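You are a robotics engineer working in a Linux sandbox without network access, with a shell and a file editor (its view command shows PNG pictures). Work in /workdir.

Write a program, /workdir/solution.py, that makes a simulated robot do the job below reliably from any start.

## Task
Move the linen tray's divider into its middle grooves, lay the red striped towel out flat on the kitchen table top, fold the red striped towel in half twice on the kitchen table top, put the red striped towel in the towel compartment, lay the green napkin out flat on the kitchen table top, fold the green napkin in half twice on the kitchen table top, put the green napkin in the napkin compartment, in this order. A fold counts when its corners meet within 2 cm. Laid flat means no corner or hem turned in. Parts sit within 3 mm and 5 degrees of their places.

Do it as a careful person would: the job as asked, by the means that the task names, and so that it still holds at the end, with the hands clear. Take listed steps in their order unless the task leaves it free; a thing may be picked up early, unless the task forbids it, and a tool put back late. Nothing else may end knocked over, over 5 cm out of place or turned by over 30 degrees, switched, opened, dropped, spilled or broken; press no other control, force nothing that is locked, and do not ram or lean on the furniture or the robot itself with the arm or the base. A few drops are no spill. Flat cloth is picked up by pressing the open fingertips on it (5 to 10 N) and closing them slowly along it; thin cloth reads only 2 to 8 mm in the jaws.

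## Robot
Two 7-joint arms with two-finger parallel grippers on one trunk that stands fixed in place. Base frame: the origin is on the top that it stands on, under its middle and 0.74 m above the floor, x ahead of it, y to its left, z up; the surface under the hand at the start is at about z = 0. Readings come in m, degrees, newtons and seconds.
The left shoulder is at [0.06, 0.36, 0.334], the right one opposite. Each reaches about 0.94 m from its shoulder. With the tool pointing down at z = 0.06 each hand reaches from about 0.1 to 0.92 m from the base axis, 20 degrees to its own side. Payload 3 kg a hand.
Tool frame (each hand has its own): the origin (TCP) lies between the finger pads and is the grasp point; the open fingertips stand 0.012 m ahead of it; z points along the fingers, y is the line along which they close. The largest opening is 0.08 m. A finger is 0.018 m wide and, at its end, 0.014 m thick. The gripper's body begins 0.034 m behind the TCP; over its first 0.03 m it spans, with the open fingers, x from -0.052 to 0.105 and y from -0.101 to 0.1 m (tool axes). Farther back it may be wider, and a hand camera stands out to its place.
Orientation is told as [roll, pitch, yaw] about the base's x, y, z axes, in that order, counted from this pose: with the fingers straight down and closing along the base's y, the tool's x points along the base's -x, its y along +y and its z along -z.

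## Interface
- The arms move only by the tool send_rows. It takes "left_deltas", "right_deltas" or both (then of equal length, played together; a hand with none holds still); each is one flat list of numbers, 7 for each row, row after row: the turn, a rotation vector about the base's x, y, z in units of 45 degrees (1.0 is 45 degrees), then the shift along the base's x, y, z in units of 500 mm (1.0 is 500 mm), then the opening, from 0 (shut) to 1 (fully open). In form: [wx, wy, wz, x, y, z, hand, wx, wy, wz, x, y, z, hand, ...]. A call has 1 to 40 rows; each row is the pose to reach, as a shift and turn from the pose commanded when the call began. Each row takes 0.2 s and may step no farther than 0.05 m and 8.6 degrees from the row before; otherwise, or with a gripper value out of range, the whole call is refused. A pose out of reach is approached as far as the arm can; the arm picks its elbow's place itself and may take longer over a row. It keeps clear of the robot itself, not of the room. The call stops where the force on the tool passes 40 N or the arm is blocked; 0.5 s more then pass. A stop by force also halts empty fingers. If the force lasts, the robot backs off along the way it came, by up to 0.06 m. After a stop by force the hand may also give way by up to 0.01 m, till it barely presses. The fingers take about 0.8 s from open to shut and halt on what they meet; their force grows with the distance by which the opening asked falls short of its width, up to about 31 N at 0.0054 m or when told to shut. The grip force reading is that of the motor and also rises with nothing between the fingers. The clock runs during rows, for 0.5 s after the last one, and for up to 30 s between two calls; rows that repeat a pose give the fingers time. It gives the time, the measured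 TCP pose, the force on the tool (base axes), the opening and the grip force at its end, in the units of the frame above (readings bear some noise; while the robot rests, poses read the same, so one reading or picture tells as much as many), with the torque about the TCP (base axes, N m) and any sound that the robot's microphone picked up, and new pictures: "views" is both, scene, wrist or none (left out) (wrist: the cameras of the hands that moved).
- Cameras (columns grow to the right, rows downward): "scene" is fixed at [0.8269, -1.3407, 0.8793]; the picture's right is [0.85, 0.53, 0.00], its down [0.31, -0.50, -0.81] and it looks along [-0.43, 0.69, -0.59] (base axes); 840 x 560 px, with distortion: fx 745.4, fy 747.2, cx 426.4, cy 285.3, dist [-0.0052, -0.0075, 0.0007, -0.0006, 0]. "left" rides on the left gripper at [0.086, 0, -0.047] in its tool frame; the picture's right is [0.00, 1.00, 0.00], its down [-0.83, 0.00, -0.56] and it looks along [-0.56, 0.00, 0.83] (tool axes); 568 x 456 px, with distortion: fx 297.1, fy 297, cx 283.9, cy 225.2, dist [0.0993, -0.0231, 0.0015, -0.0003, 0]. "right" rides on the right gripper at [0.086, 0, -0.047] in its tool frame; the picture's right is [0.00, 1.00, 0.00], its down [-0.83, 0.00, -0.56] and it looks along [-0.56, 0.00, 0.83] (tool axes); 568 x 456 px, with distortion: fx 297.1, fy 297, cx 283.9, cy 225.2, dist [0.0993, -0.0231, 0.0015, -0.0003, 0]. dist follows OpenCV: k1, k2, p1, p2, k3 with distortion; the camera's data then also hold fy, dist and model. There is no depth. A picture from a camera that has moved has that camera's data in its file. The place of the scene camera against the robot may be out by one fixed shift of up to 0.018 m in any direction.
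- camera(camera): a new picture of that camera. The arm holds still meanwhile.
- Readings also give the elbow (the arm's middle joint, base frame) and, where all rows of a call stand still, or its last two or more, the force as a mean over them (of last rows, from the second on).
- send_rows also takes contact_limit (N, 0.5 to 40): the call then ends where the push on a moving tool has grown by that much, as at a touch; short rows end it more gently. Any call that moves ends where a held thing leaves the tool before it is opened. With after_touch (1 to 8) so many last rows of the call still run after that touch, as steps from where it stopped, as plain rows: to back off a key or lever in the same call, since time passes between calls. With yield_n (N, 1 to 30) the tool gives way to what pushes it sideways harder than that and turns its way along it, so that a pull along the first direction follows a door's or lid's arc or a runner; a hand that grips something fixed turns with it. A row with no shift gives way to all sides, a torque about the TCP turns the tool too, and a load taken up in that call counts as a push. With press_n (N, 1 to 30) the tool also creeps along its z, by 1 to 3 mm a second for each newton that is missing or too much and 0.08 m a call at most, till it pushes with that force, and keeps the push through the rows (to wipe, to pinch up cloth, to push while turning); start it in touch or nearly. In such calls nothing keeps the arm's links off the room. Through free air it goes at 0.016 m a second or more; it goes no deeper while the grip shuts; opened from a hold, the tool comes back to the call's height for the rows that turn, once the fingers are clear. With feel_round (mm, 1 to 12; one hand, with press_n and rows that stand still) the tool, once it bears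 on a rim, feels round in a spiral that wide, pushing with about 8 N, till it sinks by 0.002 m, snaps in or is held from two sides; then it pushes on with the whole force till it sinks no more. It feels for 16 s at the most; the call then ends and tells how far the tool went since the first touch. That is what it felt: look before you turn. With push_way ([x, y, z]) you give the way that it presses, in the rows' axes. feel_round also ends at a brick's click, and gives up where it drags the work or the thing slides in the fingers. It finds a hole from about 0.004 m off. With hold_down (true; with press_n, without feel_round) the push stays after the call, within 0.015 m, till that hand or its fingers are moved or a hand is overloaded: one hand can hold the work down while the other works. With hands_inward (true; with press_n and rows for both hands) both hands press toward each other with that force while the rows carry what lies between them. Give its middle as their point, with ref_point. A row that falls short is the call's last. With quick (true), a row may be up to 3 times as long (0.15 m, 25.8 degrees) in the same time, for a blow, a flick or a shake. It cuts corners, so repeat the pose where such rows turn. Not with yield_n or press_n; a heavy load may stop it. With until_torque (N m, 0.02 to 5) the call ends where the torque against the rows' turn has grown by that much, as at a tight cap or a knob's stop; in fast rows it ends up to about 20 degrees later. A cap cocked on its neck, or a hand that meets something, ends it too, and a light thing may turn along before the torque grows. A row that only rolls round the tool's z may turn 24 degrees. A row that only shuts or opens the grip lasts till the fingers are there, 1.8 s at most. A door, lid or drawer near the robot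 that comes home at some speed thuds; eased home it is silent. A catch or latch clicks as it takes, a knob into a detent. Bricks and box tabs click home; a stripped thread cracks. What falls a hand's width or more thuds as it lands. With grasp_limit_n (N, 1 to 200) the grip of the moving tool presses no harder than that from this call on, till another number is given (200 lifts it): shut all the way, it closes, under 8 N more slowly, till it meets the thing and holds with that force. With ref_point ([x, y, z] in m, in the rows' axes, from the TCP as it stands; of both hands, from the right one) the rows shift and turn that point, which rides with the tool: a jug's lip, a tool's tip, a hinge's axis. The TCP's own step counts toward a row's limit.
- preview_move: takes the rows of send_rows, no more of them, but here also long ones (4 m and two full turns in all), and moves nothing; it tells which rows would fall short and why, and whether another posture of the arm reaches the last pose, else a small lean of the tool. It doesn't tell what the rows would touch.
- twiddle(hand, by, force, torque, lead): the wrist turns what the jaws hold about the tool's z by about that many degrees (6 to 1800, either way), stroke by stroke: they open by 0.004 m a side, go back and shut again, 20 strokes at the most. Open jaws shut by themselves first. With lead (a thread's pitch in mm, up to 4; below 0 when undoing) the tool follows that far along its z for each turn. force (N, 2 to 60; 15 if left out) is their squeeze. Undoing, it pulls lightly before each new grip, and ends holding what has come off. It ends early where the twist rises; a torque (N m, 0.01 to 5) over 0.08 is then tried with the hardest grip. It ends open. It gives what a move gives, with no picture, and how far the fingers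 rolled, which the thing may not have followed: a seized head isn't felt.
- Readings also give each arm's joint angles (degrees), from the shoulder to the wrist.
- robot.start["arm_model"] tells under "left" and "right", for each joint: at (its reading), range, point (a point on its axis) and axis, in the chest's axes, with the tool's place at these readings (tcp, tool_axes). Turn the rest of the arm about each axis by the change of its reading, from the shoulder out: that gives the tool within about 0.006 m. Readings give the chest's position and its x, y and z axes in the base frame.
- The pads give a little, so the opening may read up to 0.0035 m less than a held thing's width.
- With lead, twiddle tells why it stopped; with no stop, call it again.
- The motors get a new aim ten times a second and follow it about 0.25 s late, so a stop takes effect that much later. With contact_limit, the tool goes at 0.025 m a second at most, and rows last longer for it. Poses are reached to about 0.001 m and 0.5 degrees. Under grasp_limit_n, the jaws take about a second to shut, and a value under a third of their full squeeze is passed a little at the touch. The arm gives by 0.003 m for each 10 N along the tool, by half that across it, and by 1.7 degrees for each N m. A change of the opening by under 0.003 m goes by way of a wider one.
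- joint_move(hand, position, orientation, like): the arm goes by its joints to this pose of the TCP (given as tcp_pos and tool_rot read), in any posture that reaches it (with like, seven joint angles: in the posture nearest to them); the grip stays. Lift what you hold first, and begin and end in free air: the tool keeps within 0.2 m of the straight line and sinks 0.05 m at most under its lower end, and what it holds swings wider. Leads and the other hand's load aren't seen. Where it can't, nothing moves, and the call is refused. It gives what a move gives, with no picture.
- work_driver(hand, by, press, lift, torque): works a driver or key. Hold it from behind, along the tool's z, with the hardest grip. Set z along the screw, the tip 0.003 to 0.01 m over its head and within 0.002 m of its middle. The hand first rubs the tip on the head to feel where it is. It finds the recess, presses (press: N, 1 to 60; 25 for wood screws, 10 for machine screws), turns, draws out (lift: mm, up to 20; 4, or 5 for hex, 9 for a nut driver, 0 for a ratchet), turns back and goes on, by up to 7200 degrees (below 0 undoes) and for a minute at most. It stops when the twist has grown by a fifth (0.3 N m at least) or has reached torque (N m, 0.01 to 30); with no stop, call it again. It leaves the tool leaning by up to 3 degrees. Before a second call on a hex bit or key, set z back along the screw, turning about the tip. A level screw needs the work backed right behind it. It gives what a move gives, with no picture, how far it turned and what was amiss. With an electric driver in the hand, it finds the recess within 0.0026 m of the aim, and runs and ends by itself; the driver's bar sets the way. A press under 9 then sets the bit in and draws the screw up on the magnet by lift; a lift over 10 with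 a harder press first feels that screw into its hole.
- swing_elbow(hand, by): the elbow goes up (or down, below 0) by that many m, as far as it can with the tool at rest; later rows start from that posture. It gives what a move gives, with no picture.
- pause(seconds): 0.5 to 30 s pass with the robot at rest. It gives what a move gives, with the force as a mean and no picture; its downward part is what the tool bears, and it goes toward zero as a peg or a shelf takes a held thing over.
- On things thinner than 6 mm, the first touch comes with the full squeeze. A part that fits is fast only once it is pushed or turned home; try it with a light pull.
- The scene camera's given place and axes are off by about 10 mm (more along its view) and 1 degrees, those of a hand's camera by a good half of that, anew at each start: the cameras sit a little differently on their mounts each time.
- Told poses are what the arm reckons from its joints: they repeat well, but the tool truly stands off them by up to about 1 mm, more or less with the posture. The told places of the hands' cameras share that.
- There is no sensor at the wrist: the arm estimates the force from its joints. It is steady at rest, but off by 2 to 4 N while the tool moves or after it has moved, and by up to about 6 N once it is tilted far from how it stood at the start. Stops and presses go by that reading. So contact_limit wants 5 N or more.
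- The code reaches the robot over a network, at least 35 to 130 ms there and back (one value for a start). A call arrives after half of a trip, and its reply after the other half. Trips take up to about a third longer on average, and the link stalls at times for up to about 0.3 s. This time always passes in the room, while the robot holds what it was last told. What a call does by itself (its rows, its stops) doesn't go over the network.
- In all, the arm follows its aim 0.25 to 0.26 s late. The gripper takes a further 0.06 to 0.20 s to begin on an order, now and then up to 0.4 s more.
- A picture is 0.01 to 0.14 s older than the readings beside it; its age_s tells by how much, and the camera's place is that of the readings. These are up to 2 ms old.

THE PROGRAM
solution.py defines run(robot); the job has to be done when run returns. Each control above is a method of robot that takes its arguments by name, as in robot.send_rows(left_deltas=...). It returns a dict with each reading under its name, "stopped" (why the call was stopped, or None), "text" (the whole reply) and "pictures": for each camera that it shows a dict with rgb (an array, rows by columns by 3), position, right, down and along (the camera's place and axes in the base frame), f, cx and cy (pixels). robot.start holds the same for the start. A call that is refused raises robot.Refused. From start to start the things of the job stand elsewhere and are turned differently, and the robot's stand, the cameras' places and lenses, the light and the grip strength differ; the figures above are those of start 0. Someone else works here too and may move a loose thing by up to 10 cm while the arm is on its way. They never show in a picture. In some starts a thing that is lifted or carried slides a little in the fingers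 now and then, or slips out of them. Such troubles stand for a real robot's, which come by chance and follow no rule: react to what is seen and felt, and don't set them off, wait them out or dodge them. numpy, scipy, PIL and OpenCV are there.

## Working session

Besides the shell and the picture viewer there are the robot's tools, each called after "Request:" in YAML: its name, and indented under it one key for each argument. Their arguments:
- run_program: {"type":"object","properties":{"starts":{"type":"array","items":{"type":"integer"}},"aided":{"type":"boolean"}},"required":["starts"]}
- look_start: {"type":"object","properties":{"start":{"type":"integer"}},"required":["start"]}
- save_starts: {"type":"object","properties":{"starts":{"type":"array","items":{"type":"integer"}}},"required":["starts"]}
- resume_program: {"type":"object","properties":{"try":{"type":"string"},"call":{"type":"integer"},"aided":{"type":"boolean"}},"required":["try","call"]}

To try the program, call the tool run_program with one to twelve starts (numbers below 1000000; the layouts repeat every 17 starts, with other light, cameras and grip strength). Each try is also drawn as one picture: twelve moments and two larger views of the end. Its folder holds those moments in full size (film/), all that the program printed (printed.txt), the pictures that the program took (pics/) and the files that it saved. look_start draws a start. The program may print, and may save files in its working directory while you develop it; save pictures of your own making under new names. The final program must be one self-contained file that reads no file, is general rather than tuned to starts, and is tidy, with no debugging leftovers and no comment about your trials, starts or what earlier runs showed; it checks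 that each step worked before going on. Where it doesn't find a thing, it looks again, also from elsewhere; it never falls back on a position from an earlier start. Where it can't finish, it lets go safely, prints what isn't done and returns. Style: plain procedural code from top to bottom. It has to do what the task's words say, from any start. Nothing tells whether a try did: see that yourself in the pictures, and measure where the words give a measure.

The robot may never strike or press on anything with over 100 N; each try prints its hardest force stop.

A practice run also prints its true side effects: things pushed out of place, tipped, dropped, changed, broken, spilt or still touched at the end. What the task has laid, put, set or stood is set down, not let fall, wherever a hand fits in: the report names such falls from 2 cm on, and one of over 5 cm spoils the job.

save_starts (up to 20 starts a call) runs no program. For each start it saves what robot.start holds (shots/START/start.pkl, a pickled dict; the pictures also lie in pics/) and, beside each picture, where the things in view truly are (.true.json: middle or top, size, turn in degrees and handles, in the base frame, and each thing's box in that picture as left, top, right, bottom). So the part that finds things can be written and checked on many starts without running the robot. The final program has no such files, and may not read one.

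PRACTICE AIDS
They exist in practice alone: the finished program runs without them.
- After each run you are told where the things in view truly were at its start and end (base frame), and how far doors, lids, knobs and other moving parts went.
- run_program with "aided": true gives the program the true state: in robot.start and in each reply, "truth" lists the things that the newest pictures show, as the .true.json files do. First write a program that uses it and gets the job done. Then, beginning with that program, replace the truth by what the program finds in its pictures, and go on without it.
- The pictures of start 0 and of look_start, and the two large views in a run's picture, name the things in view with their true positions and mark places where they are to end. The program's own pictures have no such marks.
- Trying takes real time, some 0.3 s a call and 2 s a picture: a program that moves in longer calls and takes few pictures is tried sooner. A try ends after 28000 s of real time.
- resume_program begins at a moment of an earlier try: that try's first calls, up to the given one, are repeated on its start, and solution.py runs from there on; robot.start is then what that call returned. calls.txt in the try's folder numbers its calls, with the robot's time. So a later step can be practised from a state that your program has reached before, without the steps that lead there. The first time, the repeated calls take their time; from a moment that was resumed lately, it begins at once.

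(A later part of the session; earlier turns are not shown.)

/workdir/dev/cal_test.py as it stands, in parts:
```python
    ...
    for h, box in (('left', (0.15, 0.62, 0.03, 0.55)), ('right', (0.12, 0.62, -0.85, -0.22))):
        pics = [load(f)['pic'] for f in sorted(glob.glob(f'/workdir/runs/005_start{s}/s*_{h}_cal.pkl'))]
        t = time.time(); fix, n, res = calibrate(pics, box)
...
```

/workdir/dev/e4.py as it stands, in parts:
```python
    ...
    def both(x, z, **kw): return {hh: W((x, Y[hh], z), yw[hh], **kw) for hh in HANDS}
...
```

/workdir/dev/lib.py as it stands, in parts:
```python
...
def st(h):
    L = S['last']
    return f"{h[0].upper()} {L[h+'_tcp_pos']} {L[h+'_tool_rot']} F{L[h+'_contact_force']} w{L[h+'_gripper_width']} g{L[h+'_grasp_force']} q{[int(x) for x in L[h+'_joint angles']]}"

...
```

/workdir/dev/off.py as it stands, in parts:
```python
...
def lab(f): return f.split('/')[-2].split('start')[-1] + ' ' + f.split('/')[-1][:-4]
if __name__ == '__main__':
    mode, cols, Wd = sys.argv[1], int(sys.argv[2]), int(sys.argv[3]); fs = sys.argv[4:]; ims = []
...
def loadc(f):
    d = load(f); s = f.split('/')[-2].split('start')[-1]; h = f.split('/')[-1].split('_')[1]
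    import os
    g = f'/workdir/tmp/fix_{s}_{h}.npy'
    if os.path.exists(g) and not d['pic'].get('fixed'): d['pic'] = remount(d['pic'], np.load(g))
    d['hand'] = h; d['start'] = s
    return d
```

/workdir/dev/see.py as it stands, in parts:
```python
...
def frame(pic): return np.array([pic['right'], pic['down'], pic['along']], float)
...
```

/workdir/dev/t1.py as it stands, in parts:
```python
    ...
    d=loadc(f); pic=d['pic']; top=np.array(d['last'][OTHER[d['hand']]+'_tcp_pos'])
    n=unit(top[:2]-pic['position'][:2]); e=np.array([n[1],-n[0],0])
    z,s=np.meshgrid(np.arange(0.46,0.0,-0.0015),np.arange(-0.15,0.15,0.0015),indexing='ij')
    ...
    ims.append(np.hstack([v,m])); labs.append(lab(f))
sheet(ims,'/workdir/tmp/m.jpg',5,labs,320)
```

```bash
mkdir -p /workdir/src; cd /workdir/src; cat > a_motion.py <<'EOF'
"""Set the linen tray's divider, then lay out, fold twice and put away the towel and the napkin.

Lengths are in metres and angles in degrees, in the robot's base frame.
"""
import cv2
import numpy as np
from scipy.optimize import least_squares
from scipy.spatial.transform import Rotation

HANDS = ('left', 'right')
OTHER = {'left': 'right', 'right': 'left'}
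SIDE = {'left': 1, 'right': -1}
SHOULDER = {'left': np.array([0.06, 0.36]), 'right': np.array([0.06, -0.36])}
SHOULDER_Z = 0.334
FINGERS_DOWN = np.diag([-1.0, 1.0, -1.0])
CAMERA_IN_TOOL = np.array([0.086, 0.0, -0.047])
CAMERA_SLANT = 34
WIDE = 0.08
UP = np.array([0.0, 0.0, 1.0])

S = {}  # the robot, its latest readings and what has been measured in the room


class Trouble(Exception):
    """A step did not work."""


# ---------------------------------------------------------------- geometry

def unit(v):
    return np.asarray(v, float) / max(np.linalg.norm(v), 1e-9)


def gap(a, b):
    return float(np.linalg.norm(np.asarray(a, float) - b))


def heading(v):
    return float(np.degrees(np.arctan2(v[1], v[0])))


def toward(degrees):
    return np.array([np.cos(np.radians(degrees)), np.sin(np.radians(degrees))])


def across(v):
    return np.array([-v[1], v[0]])


def wrap(angle, period=360):
    return (angle + period / 2) % period - period / 2


def at(xy, z):
    return np.array([xy[0], xy[1], z], float)


def leaning(direction, degrees):
    """The lean that swings the fingers from straight down toward a direction."""
    return -across(toward(direction)) * np.radians(degrees)


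def tool_axes(yaw, lean):
    turn = Rotation.from_rotvec([lean[0], lean[1], 0]) * Rotation.from_euler('z', yaw, degrees=True)
    return turn.as_matrix() @ FINGERS_DOWN


def bearing(hand, p):
    return heading(np.asarray(p[:2]) - SHOULDER[hand])


def radius(hand, p):
    return gap(p[:2], SHOULDER[hand])


def lean_to_reach(hand, p):
    """The least lean that keeps the wrist neither too far from the shoulder nor too near."""
    r = radius(hand, p)
    for degrees in sorted(range(-45, 86), key=abs):
        c, s = toward(degrees)
        out, up = r - 0.21 * s - 0.088 * c, p[2] + 0.21 * c - 0.088 * s - SHOULDER_Z
        if np.hypot(out, up) <= 0.685 and out >= np.interp(p[2], [0.03, 0.15], [0.195, 0.245]):
            break
    return leaning(bearing(hand, p), degrees)


def easy_yaw(hand, p, yaw, period=360):
    """The equivalent yaw nearest to the middle of the wrist's range."""
    middle = bearing(hand, p) - 45 * SIDE[hand]
    return middle + wrap(yaw - middle, period)


# ---------------------------------------------------------------- motion

def call(control, **arguments):
    try:
        reply = getattr(S['robot'], control)(**arguments)
    except S['robot'].Refused as refusal:
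        raise Trouble(f'{control} was refused: {refusal}')
    S['now'].update({k: v for k, v in reply.items() if k != 'pictures'})
    dev_call(reply)
    return reply


def tcp(hand):
    return np.array(S['now'][hand + '_tcp_pos'], float)


def axes(hand):
    return Rotation.from_euler('xyz', S['now'][hand + '_tool_rot'], degrees=True).as_matrix() @ FINGERS_DOWN


def jaws(hand):
    return S['now'][hand + '_gripper_width']


def squeeze(hand):
    return S['now'][hand + '_grasp_force']


def holding(hand):
    return S['aim'][hand][2] == 0 and jaws(hand) > 0.0004


def read_aim(hand, near_yaw, opening):
    """Take the measured orientation as the commanded one."""
    lean = Rotation.align_vectors([axes(hand)[:, 2]], [-UP])[0]
    yaw = heading((lean.inv().as_matrix() @ axes(hand) @ FINGERS_DOWN)[:, 0])
    S['aim'][hand] = (near_yaw + wrap(yaw - near_yaw), lean.as_rotvec()[:2], opening)


def way(p=None, yaw=None, opening=None, lean=None):
    """A waypoint. What is left out stays as it is; with a new place, the lean is that needed to reach it."""
    return p, yaw, lean, opening


def viewpoint(camera, yaw, slant):
    """The waypoint that puts a hand's camera at a place, looking so far up from straight down."""
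    lean = leaning(yaw, slant - CAMERA_SLANT)
    return way(np.array(camera, float) - tool_axes(yaw, lean) @ CAMERA_IN_TOOL, yaw, WIDE, lean)


def here(hand, opening=None):
    yaw, lean, aimed = S['aim'][hand]
    return tcp(hand), yaw, lean, aimed if opening is None else opening


def between(a, b, share):
    return tuple(x + share * (y - x) for x, y in zip(a, b))


def turn_between(a, b):
    return np.degrees(Rotation.from_matrix(tool_axes(*a[1:3]) @ tool_axes(*b[1:3]).T).magnitude())


def plan(ways, step, ease):
    """Rows through the waypoints of one hand or both. With ease, they start and end gently over so many rows."""
    nodes = {}
    for hand, points in ways.items():
        nodes[hand] = [here(hand)]
        for p, yaw, lean, opening in points:
            if p is not None:
                p = np.array(p, float)
                lean = lean_to_reach(hand, p) if lean is None else np.array(lean, float)
            nodes[hand].append(tuple(old if new is None else new for old, new in zip(nodes[hand][-1], (p, yaw, lean, opening))))
    legs = []
    for k in range(len(points)):
        rows = 1e-3
        for path in nodes.values():
            parts = [between(path[k], path[k + 1], share) for share in np.linspace(0, 1, 7)]
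            turn = 6 * max(turn_between(a, b) for a, b in zip(parts, parts[1:]))
            rows = max(rows, gap(path[k][0], path[k + 1][0]) / step, turn / 8.0)
        legs.append(rows if ease else np.ceil(rows))
    ends = np.r_[0, np.cumsum(legs)]
    count = int(np.ceil(ends[-1] + ease))
    pace = np.minimum(np.minimum(np.arange(count), np.arange(count)[::-1]) + 0.5, max(ease, 0.5))
    places = np.interp(np.cumsum(pace) / pace.sum() * ends[-1], ends, np.arange(len(ends)))
    leg = np.minimum(places.astype(int), len(legs) - 1)
    return {hand: [between(path[k], path[k + 1], s - k) for k, s in zip(leg, places)] for hand, path in nodes.items()}


def deltas(hand, rows):
    flat = []
    for p, yaw, lean, opening in rows:
        turn = Rotation.from_matrix(tool_axes(yaw, lean) @ axes(hand).T).as_rotvec(degrees=True)
        flat += [*(turn / 45), *((p - tcp(hand)) / 0.5), np.clip(opening / WIDE, 0, 1)]
    return [float(x) for x in flat]


def play(rows, **options):
    """Send rows; returns why they ended early, or None."""
    for first in range(0, len(next(iter(rows.values()))), 40):
        part = {hand: rows[hand][first:first + 40] for hand in rows}
        reply = call('send_rows', **{hand + '_deltas': deltas(hand, part[hand]) for hand in part}, **options)
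        why = reply['stopped'] or ('out of reach' if 'out of reach' in reply['text'] else None)
        for hand in part:
            S['aim'][hand] = part[hand][-1][1:]
            if why:
                row = min(part[hand], key=lambda r: gap(r[0], tcp(hand)) + 0.1 * np.linalg.norm(tool_axes(*r[1:3]) - axes(hand)))
                read_aim(hand, row[1], row[3])
        if why:
            log('   !!', why[:110], [l for l in reply['text'].split('\n') if 'out of reach' in l], *[st(h) for h in rows])
            return why
    return None


def raise_elbow(hand, beyond=0):
    if abs(S['now'][hand + '_joint angles'][2]) >= beyond:
        try:
            call('swing_elbow', hand=hand, by=0.3)
        except Trouble:
            pass
        log('elbow', st(hand))


def move(step=0.045, ease=0, **ways):
    """Take one hand or both through their waypoints, given as left=[...] and right=[...]."""
    rows = plan(ways, step, ease)
    why = play(rows)
    if why == 'out of reach':
        for hand in rows:
            raise_elbow(hand, 10)
        done = min(range(len(rows[hand])), key=lambda k: sum(gap(rows[h][k][0], tcp(h)) + 0.002 * turn_between(rows[h][k], here(h)) for h in rows))
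        why = play(plan({h: rows[h][done:][::-3][::-1] for h in rows}, step, 0))
    if why and ('left the tool' in why or any(gap(rows[h][-1][0], tcp(h)) > 0.012 for h in rows)):
        raise Trouble(why)


def go(hand, *points, **options):
    move(**{hand: points}, **options)


def grip(hands, opening):
    return play({hand: [here(hand, opening)] for hand in hands})


def rest(seconds):
    call('pause', seconds=seconds)
EOF
cat > b_vision.py <<'EOF'


# ---------------------------------------------------------------- cameras

MM = 0.001


def remount(pic, fix):
    """The picture with its camera's place corrected by a turn and a shift in the camera's own axes."""
    return {**pic, 'axes': Rotation.from_rotvec(fix[:3]).as_matrix() @ pic['axes'],
            'position': pic['position'] + fix[3:] @ pic['axes']}


def picture(hand, tag=''):
    raw = call('camera', camera=hand)['pictures'][hand]
    pic = {'rgb': np.ascontiguousarray(raw['rgb']), 'hand': hand, 'opening': jaws(hand),
           'position': np.array(raw['position'], float),
           'axes': np.array([raw['right'], raw['down'], raw['along']], float),
           'lens': np.array([[raw['f'], 0, raw['cx']], [0, raw.get('fy', raw['f']), raw['cy']], [0, 0, 1]], float),
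           'dist': np.array(raw.get('dist', np.zeros(5)), float)}
    pic = remount(pic, S['mount'][hand])
    dev_save(pic, tag)
    return pic


def pixels(pic, points):
    q = (np.asarray(points, float) - pic['position']) @ pic['axes'].T
    depth = np.maximum(q[..., 2], 1e-3)
    x, y = q[..., 0] / depth, q[..., 1] / depth
    k1, k2, p1, p2, k3 = pic['dist']
    r2 = x * x + y * y
    swell = 1 + r2 * (k1 + r2 * (k2 + r2 * k3))
    u = pic['lens'][0, 0] * (x * swell + 2 * p1 * x * y + p2 * (r2 + 2 * x * x)) + pic['lens'][0, 2]
    v = pic['lens'][1, 1] * (y * swell + p1 * (r2 + 2 * y * y) + 2 * p2 * x * y) + pic['lens'][1, 2]
    return np.where((r2 < 2.2)[..., None], np.stack([u, v], -1), -99.0)


def on_table(pic, uv):
    flat = cv2.undistortPoints(np.asarray(uv, float).reshape(-1, 1, 2), pic['lens'], pic['dist']).reshape(-1, 2)
    rays = np.c_[flat, np.ones(len(flat))] @ pic['axes']
    return (pic['position'] - rays * (pic['position'][2] / rays[:, 2:]))[:, :2]


def clear_of_fingers(pic):
    """The pixels that the hand's own fingers do not cover."""
    clear = np.ones(pic['rgb'].shape[:2], np.uint8)
    clear[:2] = clear[-2:] = clear[:, :2] = clear[:, -2:] = 0
    middle, inner = pic['lens'][0, 2], 2800 * pic['opening'] / 2
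    for side in (-1, 1):
        shape = [(inner - 28, 312), (inner + 85, 312), (inner + 100, 370), (inner + 200, 420), (inner + 200, 460),
                 (inner + 20, 460), (inner - 20, 440)]
        cv2.fillPoly(clear, [np.array([(middle + side * u, v) for u, v in shape], np.int32)], 0)
    return clear


def redraw(pic, points):
    """The colours that the picture shows at a grid of points, and which of them it shows."""
    uv = pixels(pic, points).astype(np.float32)
    rgb = cv2.remap(pic['rgb'], uv, None, cv2.INTER_LINEAR).astype(np.float32)
    return rgb, cv2.remap(clear_of_fingers(pic), uv, None, cv2.INTER_NEAREST) > 0


def grid(box, z):
    """Points a millimetre apart in a level box (x from, x to, y from, y to): rows along x, columns along y."""
    x, y = np.meshgrid(np.arange(box[0], box[1], MM), np.arange(box[2], box[3], MM), indexing='ij')
    return np.stack([x, y, np.full_like(x, z)], -1)


def blur(image, sigma):
    return cv2.GaussianBlur(image.astype(np.float32), (0, 0), sigma)


def morph(mask, operation, size):
    disc = cv2.getStructuringElement(cv2.MORPH_ELLIPSE, (2 * size + 1, 2 * size + 1))
    return cv2.morphologyEx(mask.astype(np.uint8), operation, disc) > 0


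def colours(rgb, sigma=0.9):
    """Hue in degrees, saturation and brightness."""
    rgb = blur(rgb, sigma)
    r, g, b = rgb[..., 0], rgb[..., 1], rgb[..., 2]
    bright = np.maximum(np.maximum(r, g), b)
    hue = np.degrees(np.arctan2(np.sqrt(3) * (g - b), 2 * r - g - b))
    return hue, (bright - np.minimum(np.minimum(r, g), b)) / (bright + 1), bright


def wooden(pic, rgb):
    hue, saturation, bright = colours(rgb, 1.5)
    wood_hue, wood_saturation = S['wood'][pic['hand']]
    return (np.abs(hue - wood_hue + 1) < 5.5) & (saturation > wood_saturation - 0.17) & (bright > 25)


def learn_wood(pic, box):
    rgb, seen = redraw(pic, grid(box, 0))
    hue, saturation, _ = colours(rgb, 1.5)
    S['wood'][pic['hand']] = float(np.median(hue[seen])), float(np.median(saturation[seen]))


def grain(pic, box):
    rgb, seen = redraw(pic, grid(box, 0))
    light = np.log(rgb[..., 0] + rgb[..., 1] + 8)
    bare = morph(morph(wooden(pic, rgb), cv2.MORPH_CLOSE, 2) & seen, cv2.MORPH_ERODE, 5)
    return np.clip(blur(light, 1) - blur(light, 4), -0.06, 0.06), bare


def grain_matches(one, two, box, reach):
    """Where patches of the table's grain lie in two views, and how firmly each is fixed in each direction."""
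    (first, bare_first), (second, bare_second) = one, two
    half, rim = 24, 24 + reach
    matches = []
    for i in range(rim, first.shape[0] - rim, 20):
        for j in range(rim, first.shape[1] - rim, 20):
            patch = np.s_[i - half:i + half + 1, j - half:j + half + 1]
            if not (bare_first[patch].all() and bare_second[patch].all()):
                continue
            fit = cv2.matchTemplate(second[i - rim:i + rim + 1, j - rim:j + rim + 1], first[patch], cv2.TM_CCOEFF_NORMED)
            a, b = np.unravel_index(np.argmax(fit), fit.shape)
            if fit[a, b] < 0.6 or not (0 < a < 2 * reach and 0 < b < 2 * reach):
                continue
            n = fit[a - 1:a + 2, b - 1:b + 2]
            skew = (n[0, 0] + n[2, 2] - n[0, 2] - n[2, 0]) / 4
            peak = -np.array([[n[0, 1] + n[2, 1] - 2 * n[1, 1], skew], [skew, n[1, 0] + n[1, 2] - 2 * n[1, 1]]])
            firmness, directions = np.linalg.eigh(peak)
            if firmness[0] > 1e-3:
                shift = np.clip(np.linalg.solve(peak, [(n[2, 1] - n[0, 1]) / 2, (n[1, 2] - n[1, 0]) / 2]), -1, 1)
                p = np.array([box[0] + i * MM, box[2] + j * MM])
                matches.append((at(p, 0), at(p + (shift + [a - reach, b - reach]) * MM, 0),
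                                (directions * np.sqrt(firmness / firmness[1])).T))
    return matches


def mount_error(pics, box):
    """The correction of a hand camera's place that makes its views of the table's grain agree."""
    fix = np.zeros(6)
    for reach in (20, 5):
        fixed = [remount(pic, fix) for pic in pics]
        grains = [grain(pic, box) for pic in fixed]
        pairs = []
        for a in range(len(pics)):
            for b in range(a):
                matches = grain_matches(grains[a], grains[b], box, reach)
                if matches:
                    p, q, weight = map(np.array, zip(*matches))
                    pairs.append((pics[a], pixels(fixed[a], p), pics[b], pixels(fixed[b], q), weight))
        for scale in (4.0, 1.0, 0.4):
            fix = least_squares(disagreement, fix, args=(pairs,), loss='cauchy', f_scale=scale, x_scale=0.005).x
    log('mount', np.degrees(fix[:3]), fix[3:], [len(p[1]) for p in pairs], np.median(np.abs(disagreement(fix, pairs))))
    return fix


def disagreement(fix, pairs):
    gaps = [np.einsum('nij,nj->ni', weight, on_table(remount(one, fix), u) - on_table(remount(two, fix), v)).ravel()
            for one, u, two, v, weight in pairs]
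    return np.concatenate(gaps + [0.04 * fix]) / MM


# ---------------------------------------------------------------- seeing cloth

def dyed(pic, cloth, hue, saturation, bright):
    """Where the cloth's own colour shows."""
    wood_hue = S['wood'][pic['hand']][0]
    vivid = saturation * bright > 5
    if cloth == 'towel':
        return vivid & (hue < wood_hue - 12) & (hue > -35) & (saturation > 0.2)
    return vivid & (hue > wood_hue + 24) & (hue < 165) & (saturation > 0.12)


def over_table(p, margin=0.0):
    table = S['table']
    return (p[..., 0] < table['front'] - margin) & (p[..., 1] < table['left'] - margin) & (p[..., 1] > table['right'] + margin)


def see_cloth(pic, cloth, box, z=0.002):
    """The outline of the cloth as it lies in the box, or None."""
    points = grid(box, z)
    rgb, seen = redraw(pic, points)
    hue, saturation, bright = colours(rgb)
    colour = morph(seen & dyed(pic, cloth, hue, saturation, bright), cv2.MORPH_OPEN, 1)
    mask = colour
    if cloth == 'towel':
        stripes = seen & over_table(points, 0.003) & ~over_tray(points, 0.004) & morph(colour, cv2.MORPH_DILATE, 15)
        stripes &= (saturation < S['wood'][pic['hand']][1] - 0.2) & (bright > 45)
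        mask = colour | morph(stripes, cv2.MORPH_OPEN, 1)
    mask = morph(mask, cv2.MORPH_CLOSE, 4)
    contours = cv2.findContours(mask.astype(np.uint8), cv2.RETR_EXTERNAL, cv2.CHAIN_APPROX_NONE)[0]
    contour = max(contours, key=cv2.contourArea, default=None)
    if contour is None or cv2.contourArea(contour) < 400:
        return None
    mask = cv2.drawContours(np.zeros(mask.shape, np.uint8), [contour], -1, 1, -1) > 0
    cells = contour[:, 0, ::-1]
    unseen = morph(np.pad(~seen, 1, constant_values=True), cv2.MORPH_DILATE, 5)[1:-1, 1:-1]
    shape = {'box': box, 'mask': mask, 'colour': colour, 'area': mask.sum() * MM * MM, 'middle': points[mask].mean(0)[:2],
             'cut': unseen[cells[:, 0], cells[:, 1]].any(), 'unseen': unseen, 'outline': evenly(cells * MM + [box[0], box[2]])}
    shape['corners'] = corners_of(shape)
    return shape


def evenly(loop):
    """A closed line, counterclockwise, with its points a millimetre apart."""
    if np.sum(loop[:, 0] * np.roll(loop[:, 1], -1) - loop[:, 1] * np.roll(loop[:, 0], -1)) < 0:
        loop = loop[::-1]
    loop = (np.roll(loop, 1, 0) + loop + np.roll(loop, -1, 0)) / 3
    loop = np.r_[loop, loop[:1]]
    run = np.r_[0, np.cumsum(np.linalg.norm(np.diff(loop, axis=0), axis=1))]
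    marks = np.arange(0, run[-1], MM)
    return np.c_[np.interp(marks, run, loop[:, 0]), np.interp(marks, run, loop[:, 1])]


def lookup(shape, layer, p):
    cell = np.round((np.asarray(p) - [shape['box'][0], shape['box'][2]]) / MM).astype(int)
    return layer[np.clip(cell[..., 0], 0, layer.shape[0] - 1), np.clip(cell[..., 1], 0, layer.shape[1] - 1)]


def line_through(points):
    """A point of the best line, its direction from the first point to the last, and the points' scatter about it."""
    middle = points.mean(0)
    direction = np.linalg.svd(points - middle, full_matrices=False)[2][0]
    direction *= np.sign(direction @ (points[-1] - points[0])) or 1
    return middle, direction, float(np.std((points - middle) @ across(direction)))


def crossing(p, d, q, e):
    sine = across(e) @ d
    return p + d * (across(e) @ (q - p)) / sine if abs(sine) > 0.05 else (p + q) / 2


def corners_of(shape):
    """The outline's jutting corners: place, the directions of both edges, angle, and how far from clean each is."""
    line = shape['outline']
    count = len(line)
    back, ahead = np.roll(line, 22, 0) - line, np.roll(line, -22, 0) - line
    angle = np.degrees(np.arctan2(back[:, 1], back[:, 0]) - np.arctan2(ahead[:, 1], ahead[:, 0])) % 360
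    corners = []
    for k in np.flatnonzero(angle < 135):
        if np.argmin(angle[np.arange(k - 15, k + 16) % count]) != 15 or lookup(shape, shape['unseen'], line[k]):
            continue
        p, d, rough_back = line_through(line[(k - np.arange(7, 40)) % count])
        q, e, rough_ahead = line_through(line[(k + np.arange(7, 40)) % count])
        point = crossing(p, d, q, e)
        blunt = np.linalg.norm(line - point, axis=1).min()
        opening = (heading(d) - heading(e)) % 360
        corners.append({'at': point if blunt < 0.008 else line[k], 'index': k, 'back': d, 'ahead': e, 'angle': opening,
                        'flaw': abs(opening - 90) / 25 + blunt / 0.012 + (rough_back + rough_ahead) / 0.004})
    return corners


def rectangle_of(shape):
    """The four corners of the outline's rectangle (near right, far right, far left, near left) and how well it fits."""
    line = shape['outline']
    quad = cv2.boxPoints(cv2.minAreaRect((line / MM).astype(np.float32))).astype(float) * MM
    quad = quad[np.argsort([wrap(heading(p - quad.mean(0))) for p in quad])]
    sides = []
    for a, b in zip(quad, np.roll(quad, -1, 0)):
        along, inward = (line - a) @ unit(b - a), (line - a) @ across(unit(b - a))
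        near = line[(inward < 0.03) & (along > 0.15 * gap(a, b)) & (along < 0.85 * gap(a, b))]
        sides.append(line_through(near)[:2] if len(near) > 10 else (a, unit(b - a)))
    quad = np.array([crossing(*sides[k - 1], *sides[k]) for k in range(4)])
    missing = [np.linalg.norm(line - p, axis=1).min() for p in quad]
    inside = [cv2.pointPolygonTest((quad / MM).astype(np.float32), tuple(p / MM), True) * MM for p in line[::4]]
    return {'quad': quad, 'missing': np.array(missing), 'stray': float(np.abs(inside).max()),
            'depth': (gap(quad[0], quad[1]) + gap(quad[2], quad[3])) / 2,
            'length': (gap(quad[1], quad[2]) + gap(quad[3], quad[0])) / 2}


def stripe_directions(shape):
    """The direction in which the towel's stripes run at each place of its outline's box."""
    inner = morph(shape['mask'], cv2.MORPH_ERODE, 6)
    dx, dy = np.gradient(blur(shape['colour'], 2.0))
    return np.degrees(np.arctan2(blur(2 * dx * dy * inner, 12), blur((dx * dx - dy * dy) * inner, 12))) / 2 + 90


def hanging_tips(pic, cloth, top):
    """The low points of a cloth that hangs from top, lowest first: each as its tip and the middle just above it."""
    sideways = at(across(unit(top[:2] - pic['position'][:2])), 0)
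    z, offset = np.meshgrid(np.arange(top[2] - 0.08, 0, -MM), np.arange(-0.17, 0.17, MM), indexing='ij')
    points = at(top, 0) + offset[..., None] * sideways + z[..., None] * UP
    rgb, seen = redraw(pic, points)
    mask = morph(seen & dyed(pic, cloth, *colours(rgb, 1.2)), cv2.MORPH_OPEN, 1)
    count, labels = cv2.connectedComponents(morph(mask, cv2.MORPH_DILATE, 10 if cloth == 'towel' else 4).astype(np.uint8))
    sizes = np.bincount(labels[mask], minlength=count)
    if sizes.max() < 1200:
        return []
    mask &= labels == np.argmax(sizes)
    low = np.where(mask.any(0), mask.shape[0] - 1 - np.argmax(mask[::-1], 0), -1)
    tips = []
    for j in np.argsort(-low, kind='stable'):
        if low[j] > low.max() - 70 and low[j] == low[max(j - 14, 0):j + 15].max() and all(abs(j - k) > 14 for k, _, _ in tips):
            tip = points[low[j], j]
            near = mask & (np.linalg.norm(points - tip, axis=2) < 0.032)
            tips.append((j, tip, points[near].mean(0)))
    return [tip[1:] for tip in tips]


def meeting(eye, p, other_eye, q):
    """Where the sight lines to two points pass nearest to each other, and how near."""
    d, e = unit(p - eye), unit(q - other_eye)
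    s, t = np.linalg.lstsq(np.c_[d, -e], other_eye - eye, rcond=None)[0]
    return (eye + s * d + other_eye + t * e) / 2, gap(eye + s * d, other_eye + t * e)


def over_tray(p, margin=0.0):
    tray = S['tray']
    d = p[..., :2] - tray['middle']
    return (np.abs(d @ tray['along']) < tray['length'] / 2 + margin) & (np.abs(d @ across(tray['along'])) < tray['width'] / 2 + margin)
EOF
cat > z_dev.py <<'EOF'


import time, pickle, traceback
D = {'t0': time.time(), 'n': 0, 'calls': 0, 'truth': None, 'lane': 0}
def log(*a):
    t = ' '.join(str(np.round(x, 4).tolist()) if isinstance(x, (np.ndarray, float, np.floating)) else str(x) for x in a)
    if D.get('quiet'): return
    with open('log.txt', 'a') as f: f.write(f"[{time.time()-D['t0']:.0f}s {S['now']['clock']:.1f} c{D['calls']}] {t}\n")
def st(h):
    L = S['now']
    return f"{h[0].upper()} {np.round(L[h+'_tcp_pos'],3).tolist()} {[int(x) for x in L[h+'_tool_rot']]} F{[int(x) for x in L[h+'_contact_force']]} w{L[h+'_gripper_width']} g{L[h+'_grasp_force']:.0f} q{[int(x) for x in L[h+'_joint angles']]}"
def dev_call(reply):
    D['calls'] += 1
    if reply.get('truth'): D['truth'] = reply['truth']
def dev_save(pic, tag):
    D['n'] += 1
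    png = cv2.imencode('.png', pic['rgb'][:, :, ::-1])[1]
    keep = {k: v for k, v in S.items() if k not in ('robot', 'now')}
    pickle.dump({'pic': {**pic, 'rgb': None}, 'png': png, 'truth': D['truth'], 'S': keep, 'calls': D['calls'],
                 'now': {k: v for k, v in S['now'].items() if k not in ('arm_model', 'truth')}}, open(f"s{D['n']:03d}_{pic['hand']}_{tag}.pkl", 'wb'))
def truth(cloth):
    for t in D['truth'] or []:
        if cloth in t['name'] and 'own_corners' in t: return np.array(t['own_corners']), t['lies_open']
    return np.zeros((4, 3)), None
EOF
cat > ../dev/o.py <<'EOF'
import sys, pickle, glob, os, numpy as np, cv2
for _f in sorted(glob.glob('/workdir/src/[a-z]_*.py')): exec(compile(open(_f).read(), _f, 'exec'))
D['quiet'] = True
S.update(table=dict(front=0.598, left=0.526, right=-0.89), tray=dict(middle=np.array([0.353, -0.097]), along=np.array([1.0, 0]), length=0.424, width=0.276), wood={}, mount={})
def load(f):
    d = pickle.load(open(f, 'rb')); d['hand'] = h = f.split('/')[-1].split('_')[1]; s = f.split('/')[-2].split('start')[-1]
    d['pic']['rgb'] = np.ascontiguousarray(cv2.imdecode(d['png'], 1)[:, :, ::-1])
    if 'S' in d: S.update(d['S']); S['now'] = d['now']
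    elif h != 'scene':
        raw = d['pic']; S['now'] = d['now'] = d['last']
        def conv(raw, L): return {'rgb': raw['rgb'], 'hand': h, 'opening': L[h + '_gripper_width'], 'position': raw['position'], 'axes': np.array([raw['right'], raw['down'], raw['along']]), 'lens': np.array([[raw['f'], 0, raw['cx']], [0, raw['fy'], raw['cy']], [0, 0, 1]]), 'dist': raw['dist']}
        d['pic'] = remount(conv(raw, d['now']), np.load(f'/workdir/tmp/fix_{s}_{h}.npy'))
        c = pickle.load(open(sorted(glob.glob(os.path.dirname(f) + f'/s*_{h}_cal.pkl'))[0], 'rb')); c['pic']['rgb'] = np.ascontiguousarray(cv2.imdecode(c['png'], 1)[:, :, ::-1])
        learn_wood(conv(c['pic'], c['last']), (0.25, 0.55, 0.1, 0.45) if h == 'left' else (0.3, 0.55, -0.55, -0.3))
    D['truth'] = d['truth']
    return d
def sheet(ims, cols, labels=None, W=None, out='/workdir/tmp/m.jpg'):
    ims = [np.ascontiguousarray(np.clip(i, 0, 255).astype(np.uint8)) for i in ims]
    if W: ims = [cv2.resize(i, (W, int(i.shape[0] * W / i.shape[1])), interpolation=cv2.INTER_AREA if W < i.shape[1] else cv2.INTER_CUBIC) for i in ims]
    for i, l in zip(ims, labels or []): cv2.putText(i, l, (4, 14), 0, 0.45, (0, 255, 255), 1)
    H = max(i.shape[0] for i in ims); Wd = max(i.shape[1] for i in ims)
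    ims = [np.pad(i, ((0, H - i.shape[0] + 2), (0, Wd - i.shape[1] + 2), (0, 0))) for i in ims]
    while len(ims) % cols: ims.append(ims[0] * 0)
    cv2.imwrite(out, np.vstack([np.hstack(ims[r:r + cols]) for r in range(0, len(ims), cols)])[:, :, ::-1], [cv2.IMWRITE_JPEG_QUALITY, 90])
def lab(f): return f.split('/')[-2].split('start')[-1] + ' ' + f.split('/')[-1][1:-4]
def px(p, box): return (int(round((p[1] - box[2]) / MM)), int(round((p[0] - box[0]) / MM)))
def drawn(d, box, seg=True):
    rgb = np.ascontiguousarray(redraw(d['pic'], grid(box, 0.002))[0].astype(np.uint8))
    for cloth in ('towel', 'napkin'):
        sh = see_cloth(d['pic'], cloth, box) if seg else None
        if sh:
            cv2.polylines(rgb, [np.array([px(p, box) for p in sh['outline']])], True, (0, 255, 255), 1)
            for c in sh['corners']:
                cv2.circle(rgb, px(c['at'], box), 7, (255, 255, 0), 1); cv2.putText(rgb, f"{c['flaw']:.1f}", tuple(np.add(px(c['at'], box), (7, -5)).tolist()), 0, 0.55, (255, 255, 0), 1)
        for p in truth(cloth)[0]: cv2.circle(rgb, px(p, box), 3, (0, 80, 255) if p[2] < 0.02 else (255, 0, 255), -1)
    return rgb
BOXES = {'B': (0.17, 0.65, 0.0, 0.6), 'A': (0.0, 0.65, -0.93, -0.4), 'T': (0.1, 0.6, -0.28, 0.1)}
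if __name__ == '__main__':
    mode, cols, Wd = sys.argv[1], int(sys.argv[2]), int(sys.argv[3]); fs = sys.argv[4:]
    sheet([load(f)['pic']['rgb'] if mode == 'raw' else drawn(load(f), BOXES[mode.upper()], mode.isupper()) for f in fs], cols, [lab(f) for f in fs], Wd)
EOF
cd /workdir; python3 dev/o.py A 4 400 runs/005_start*/s012_right_heap.pkl
```

```text
(no output)
```

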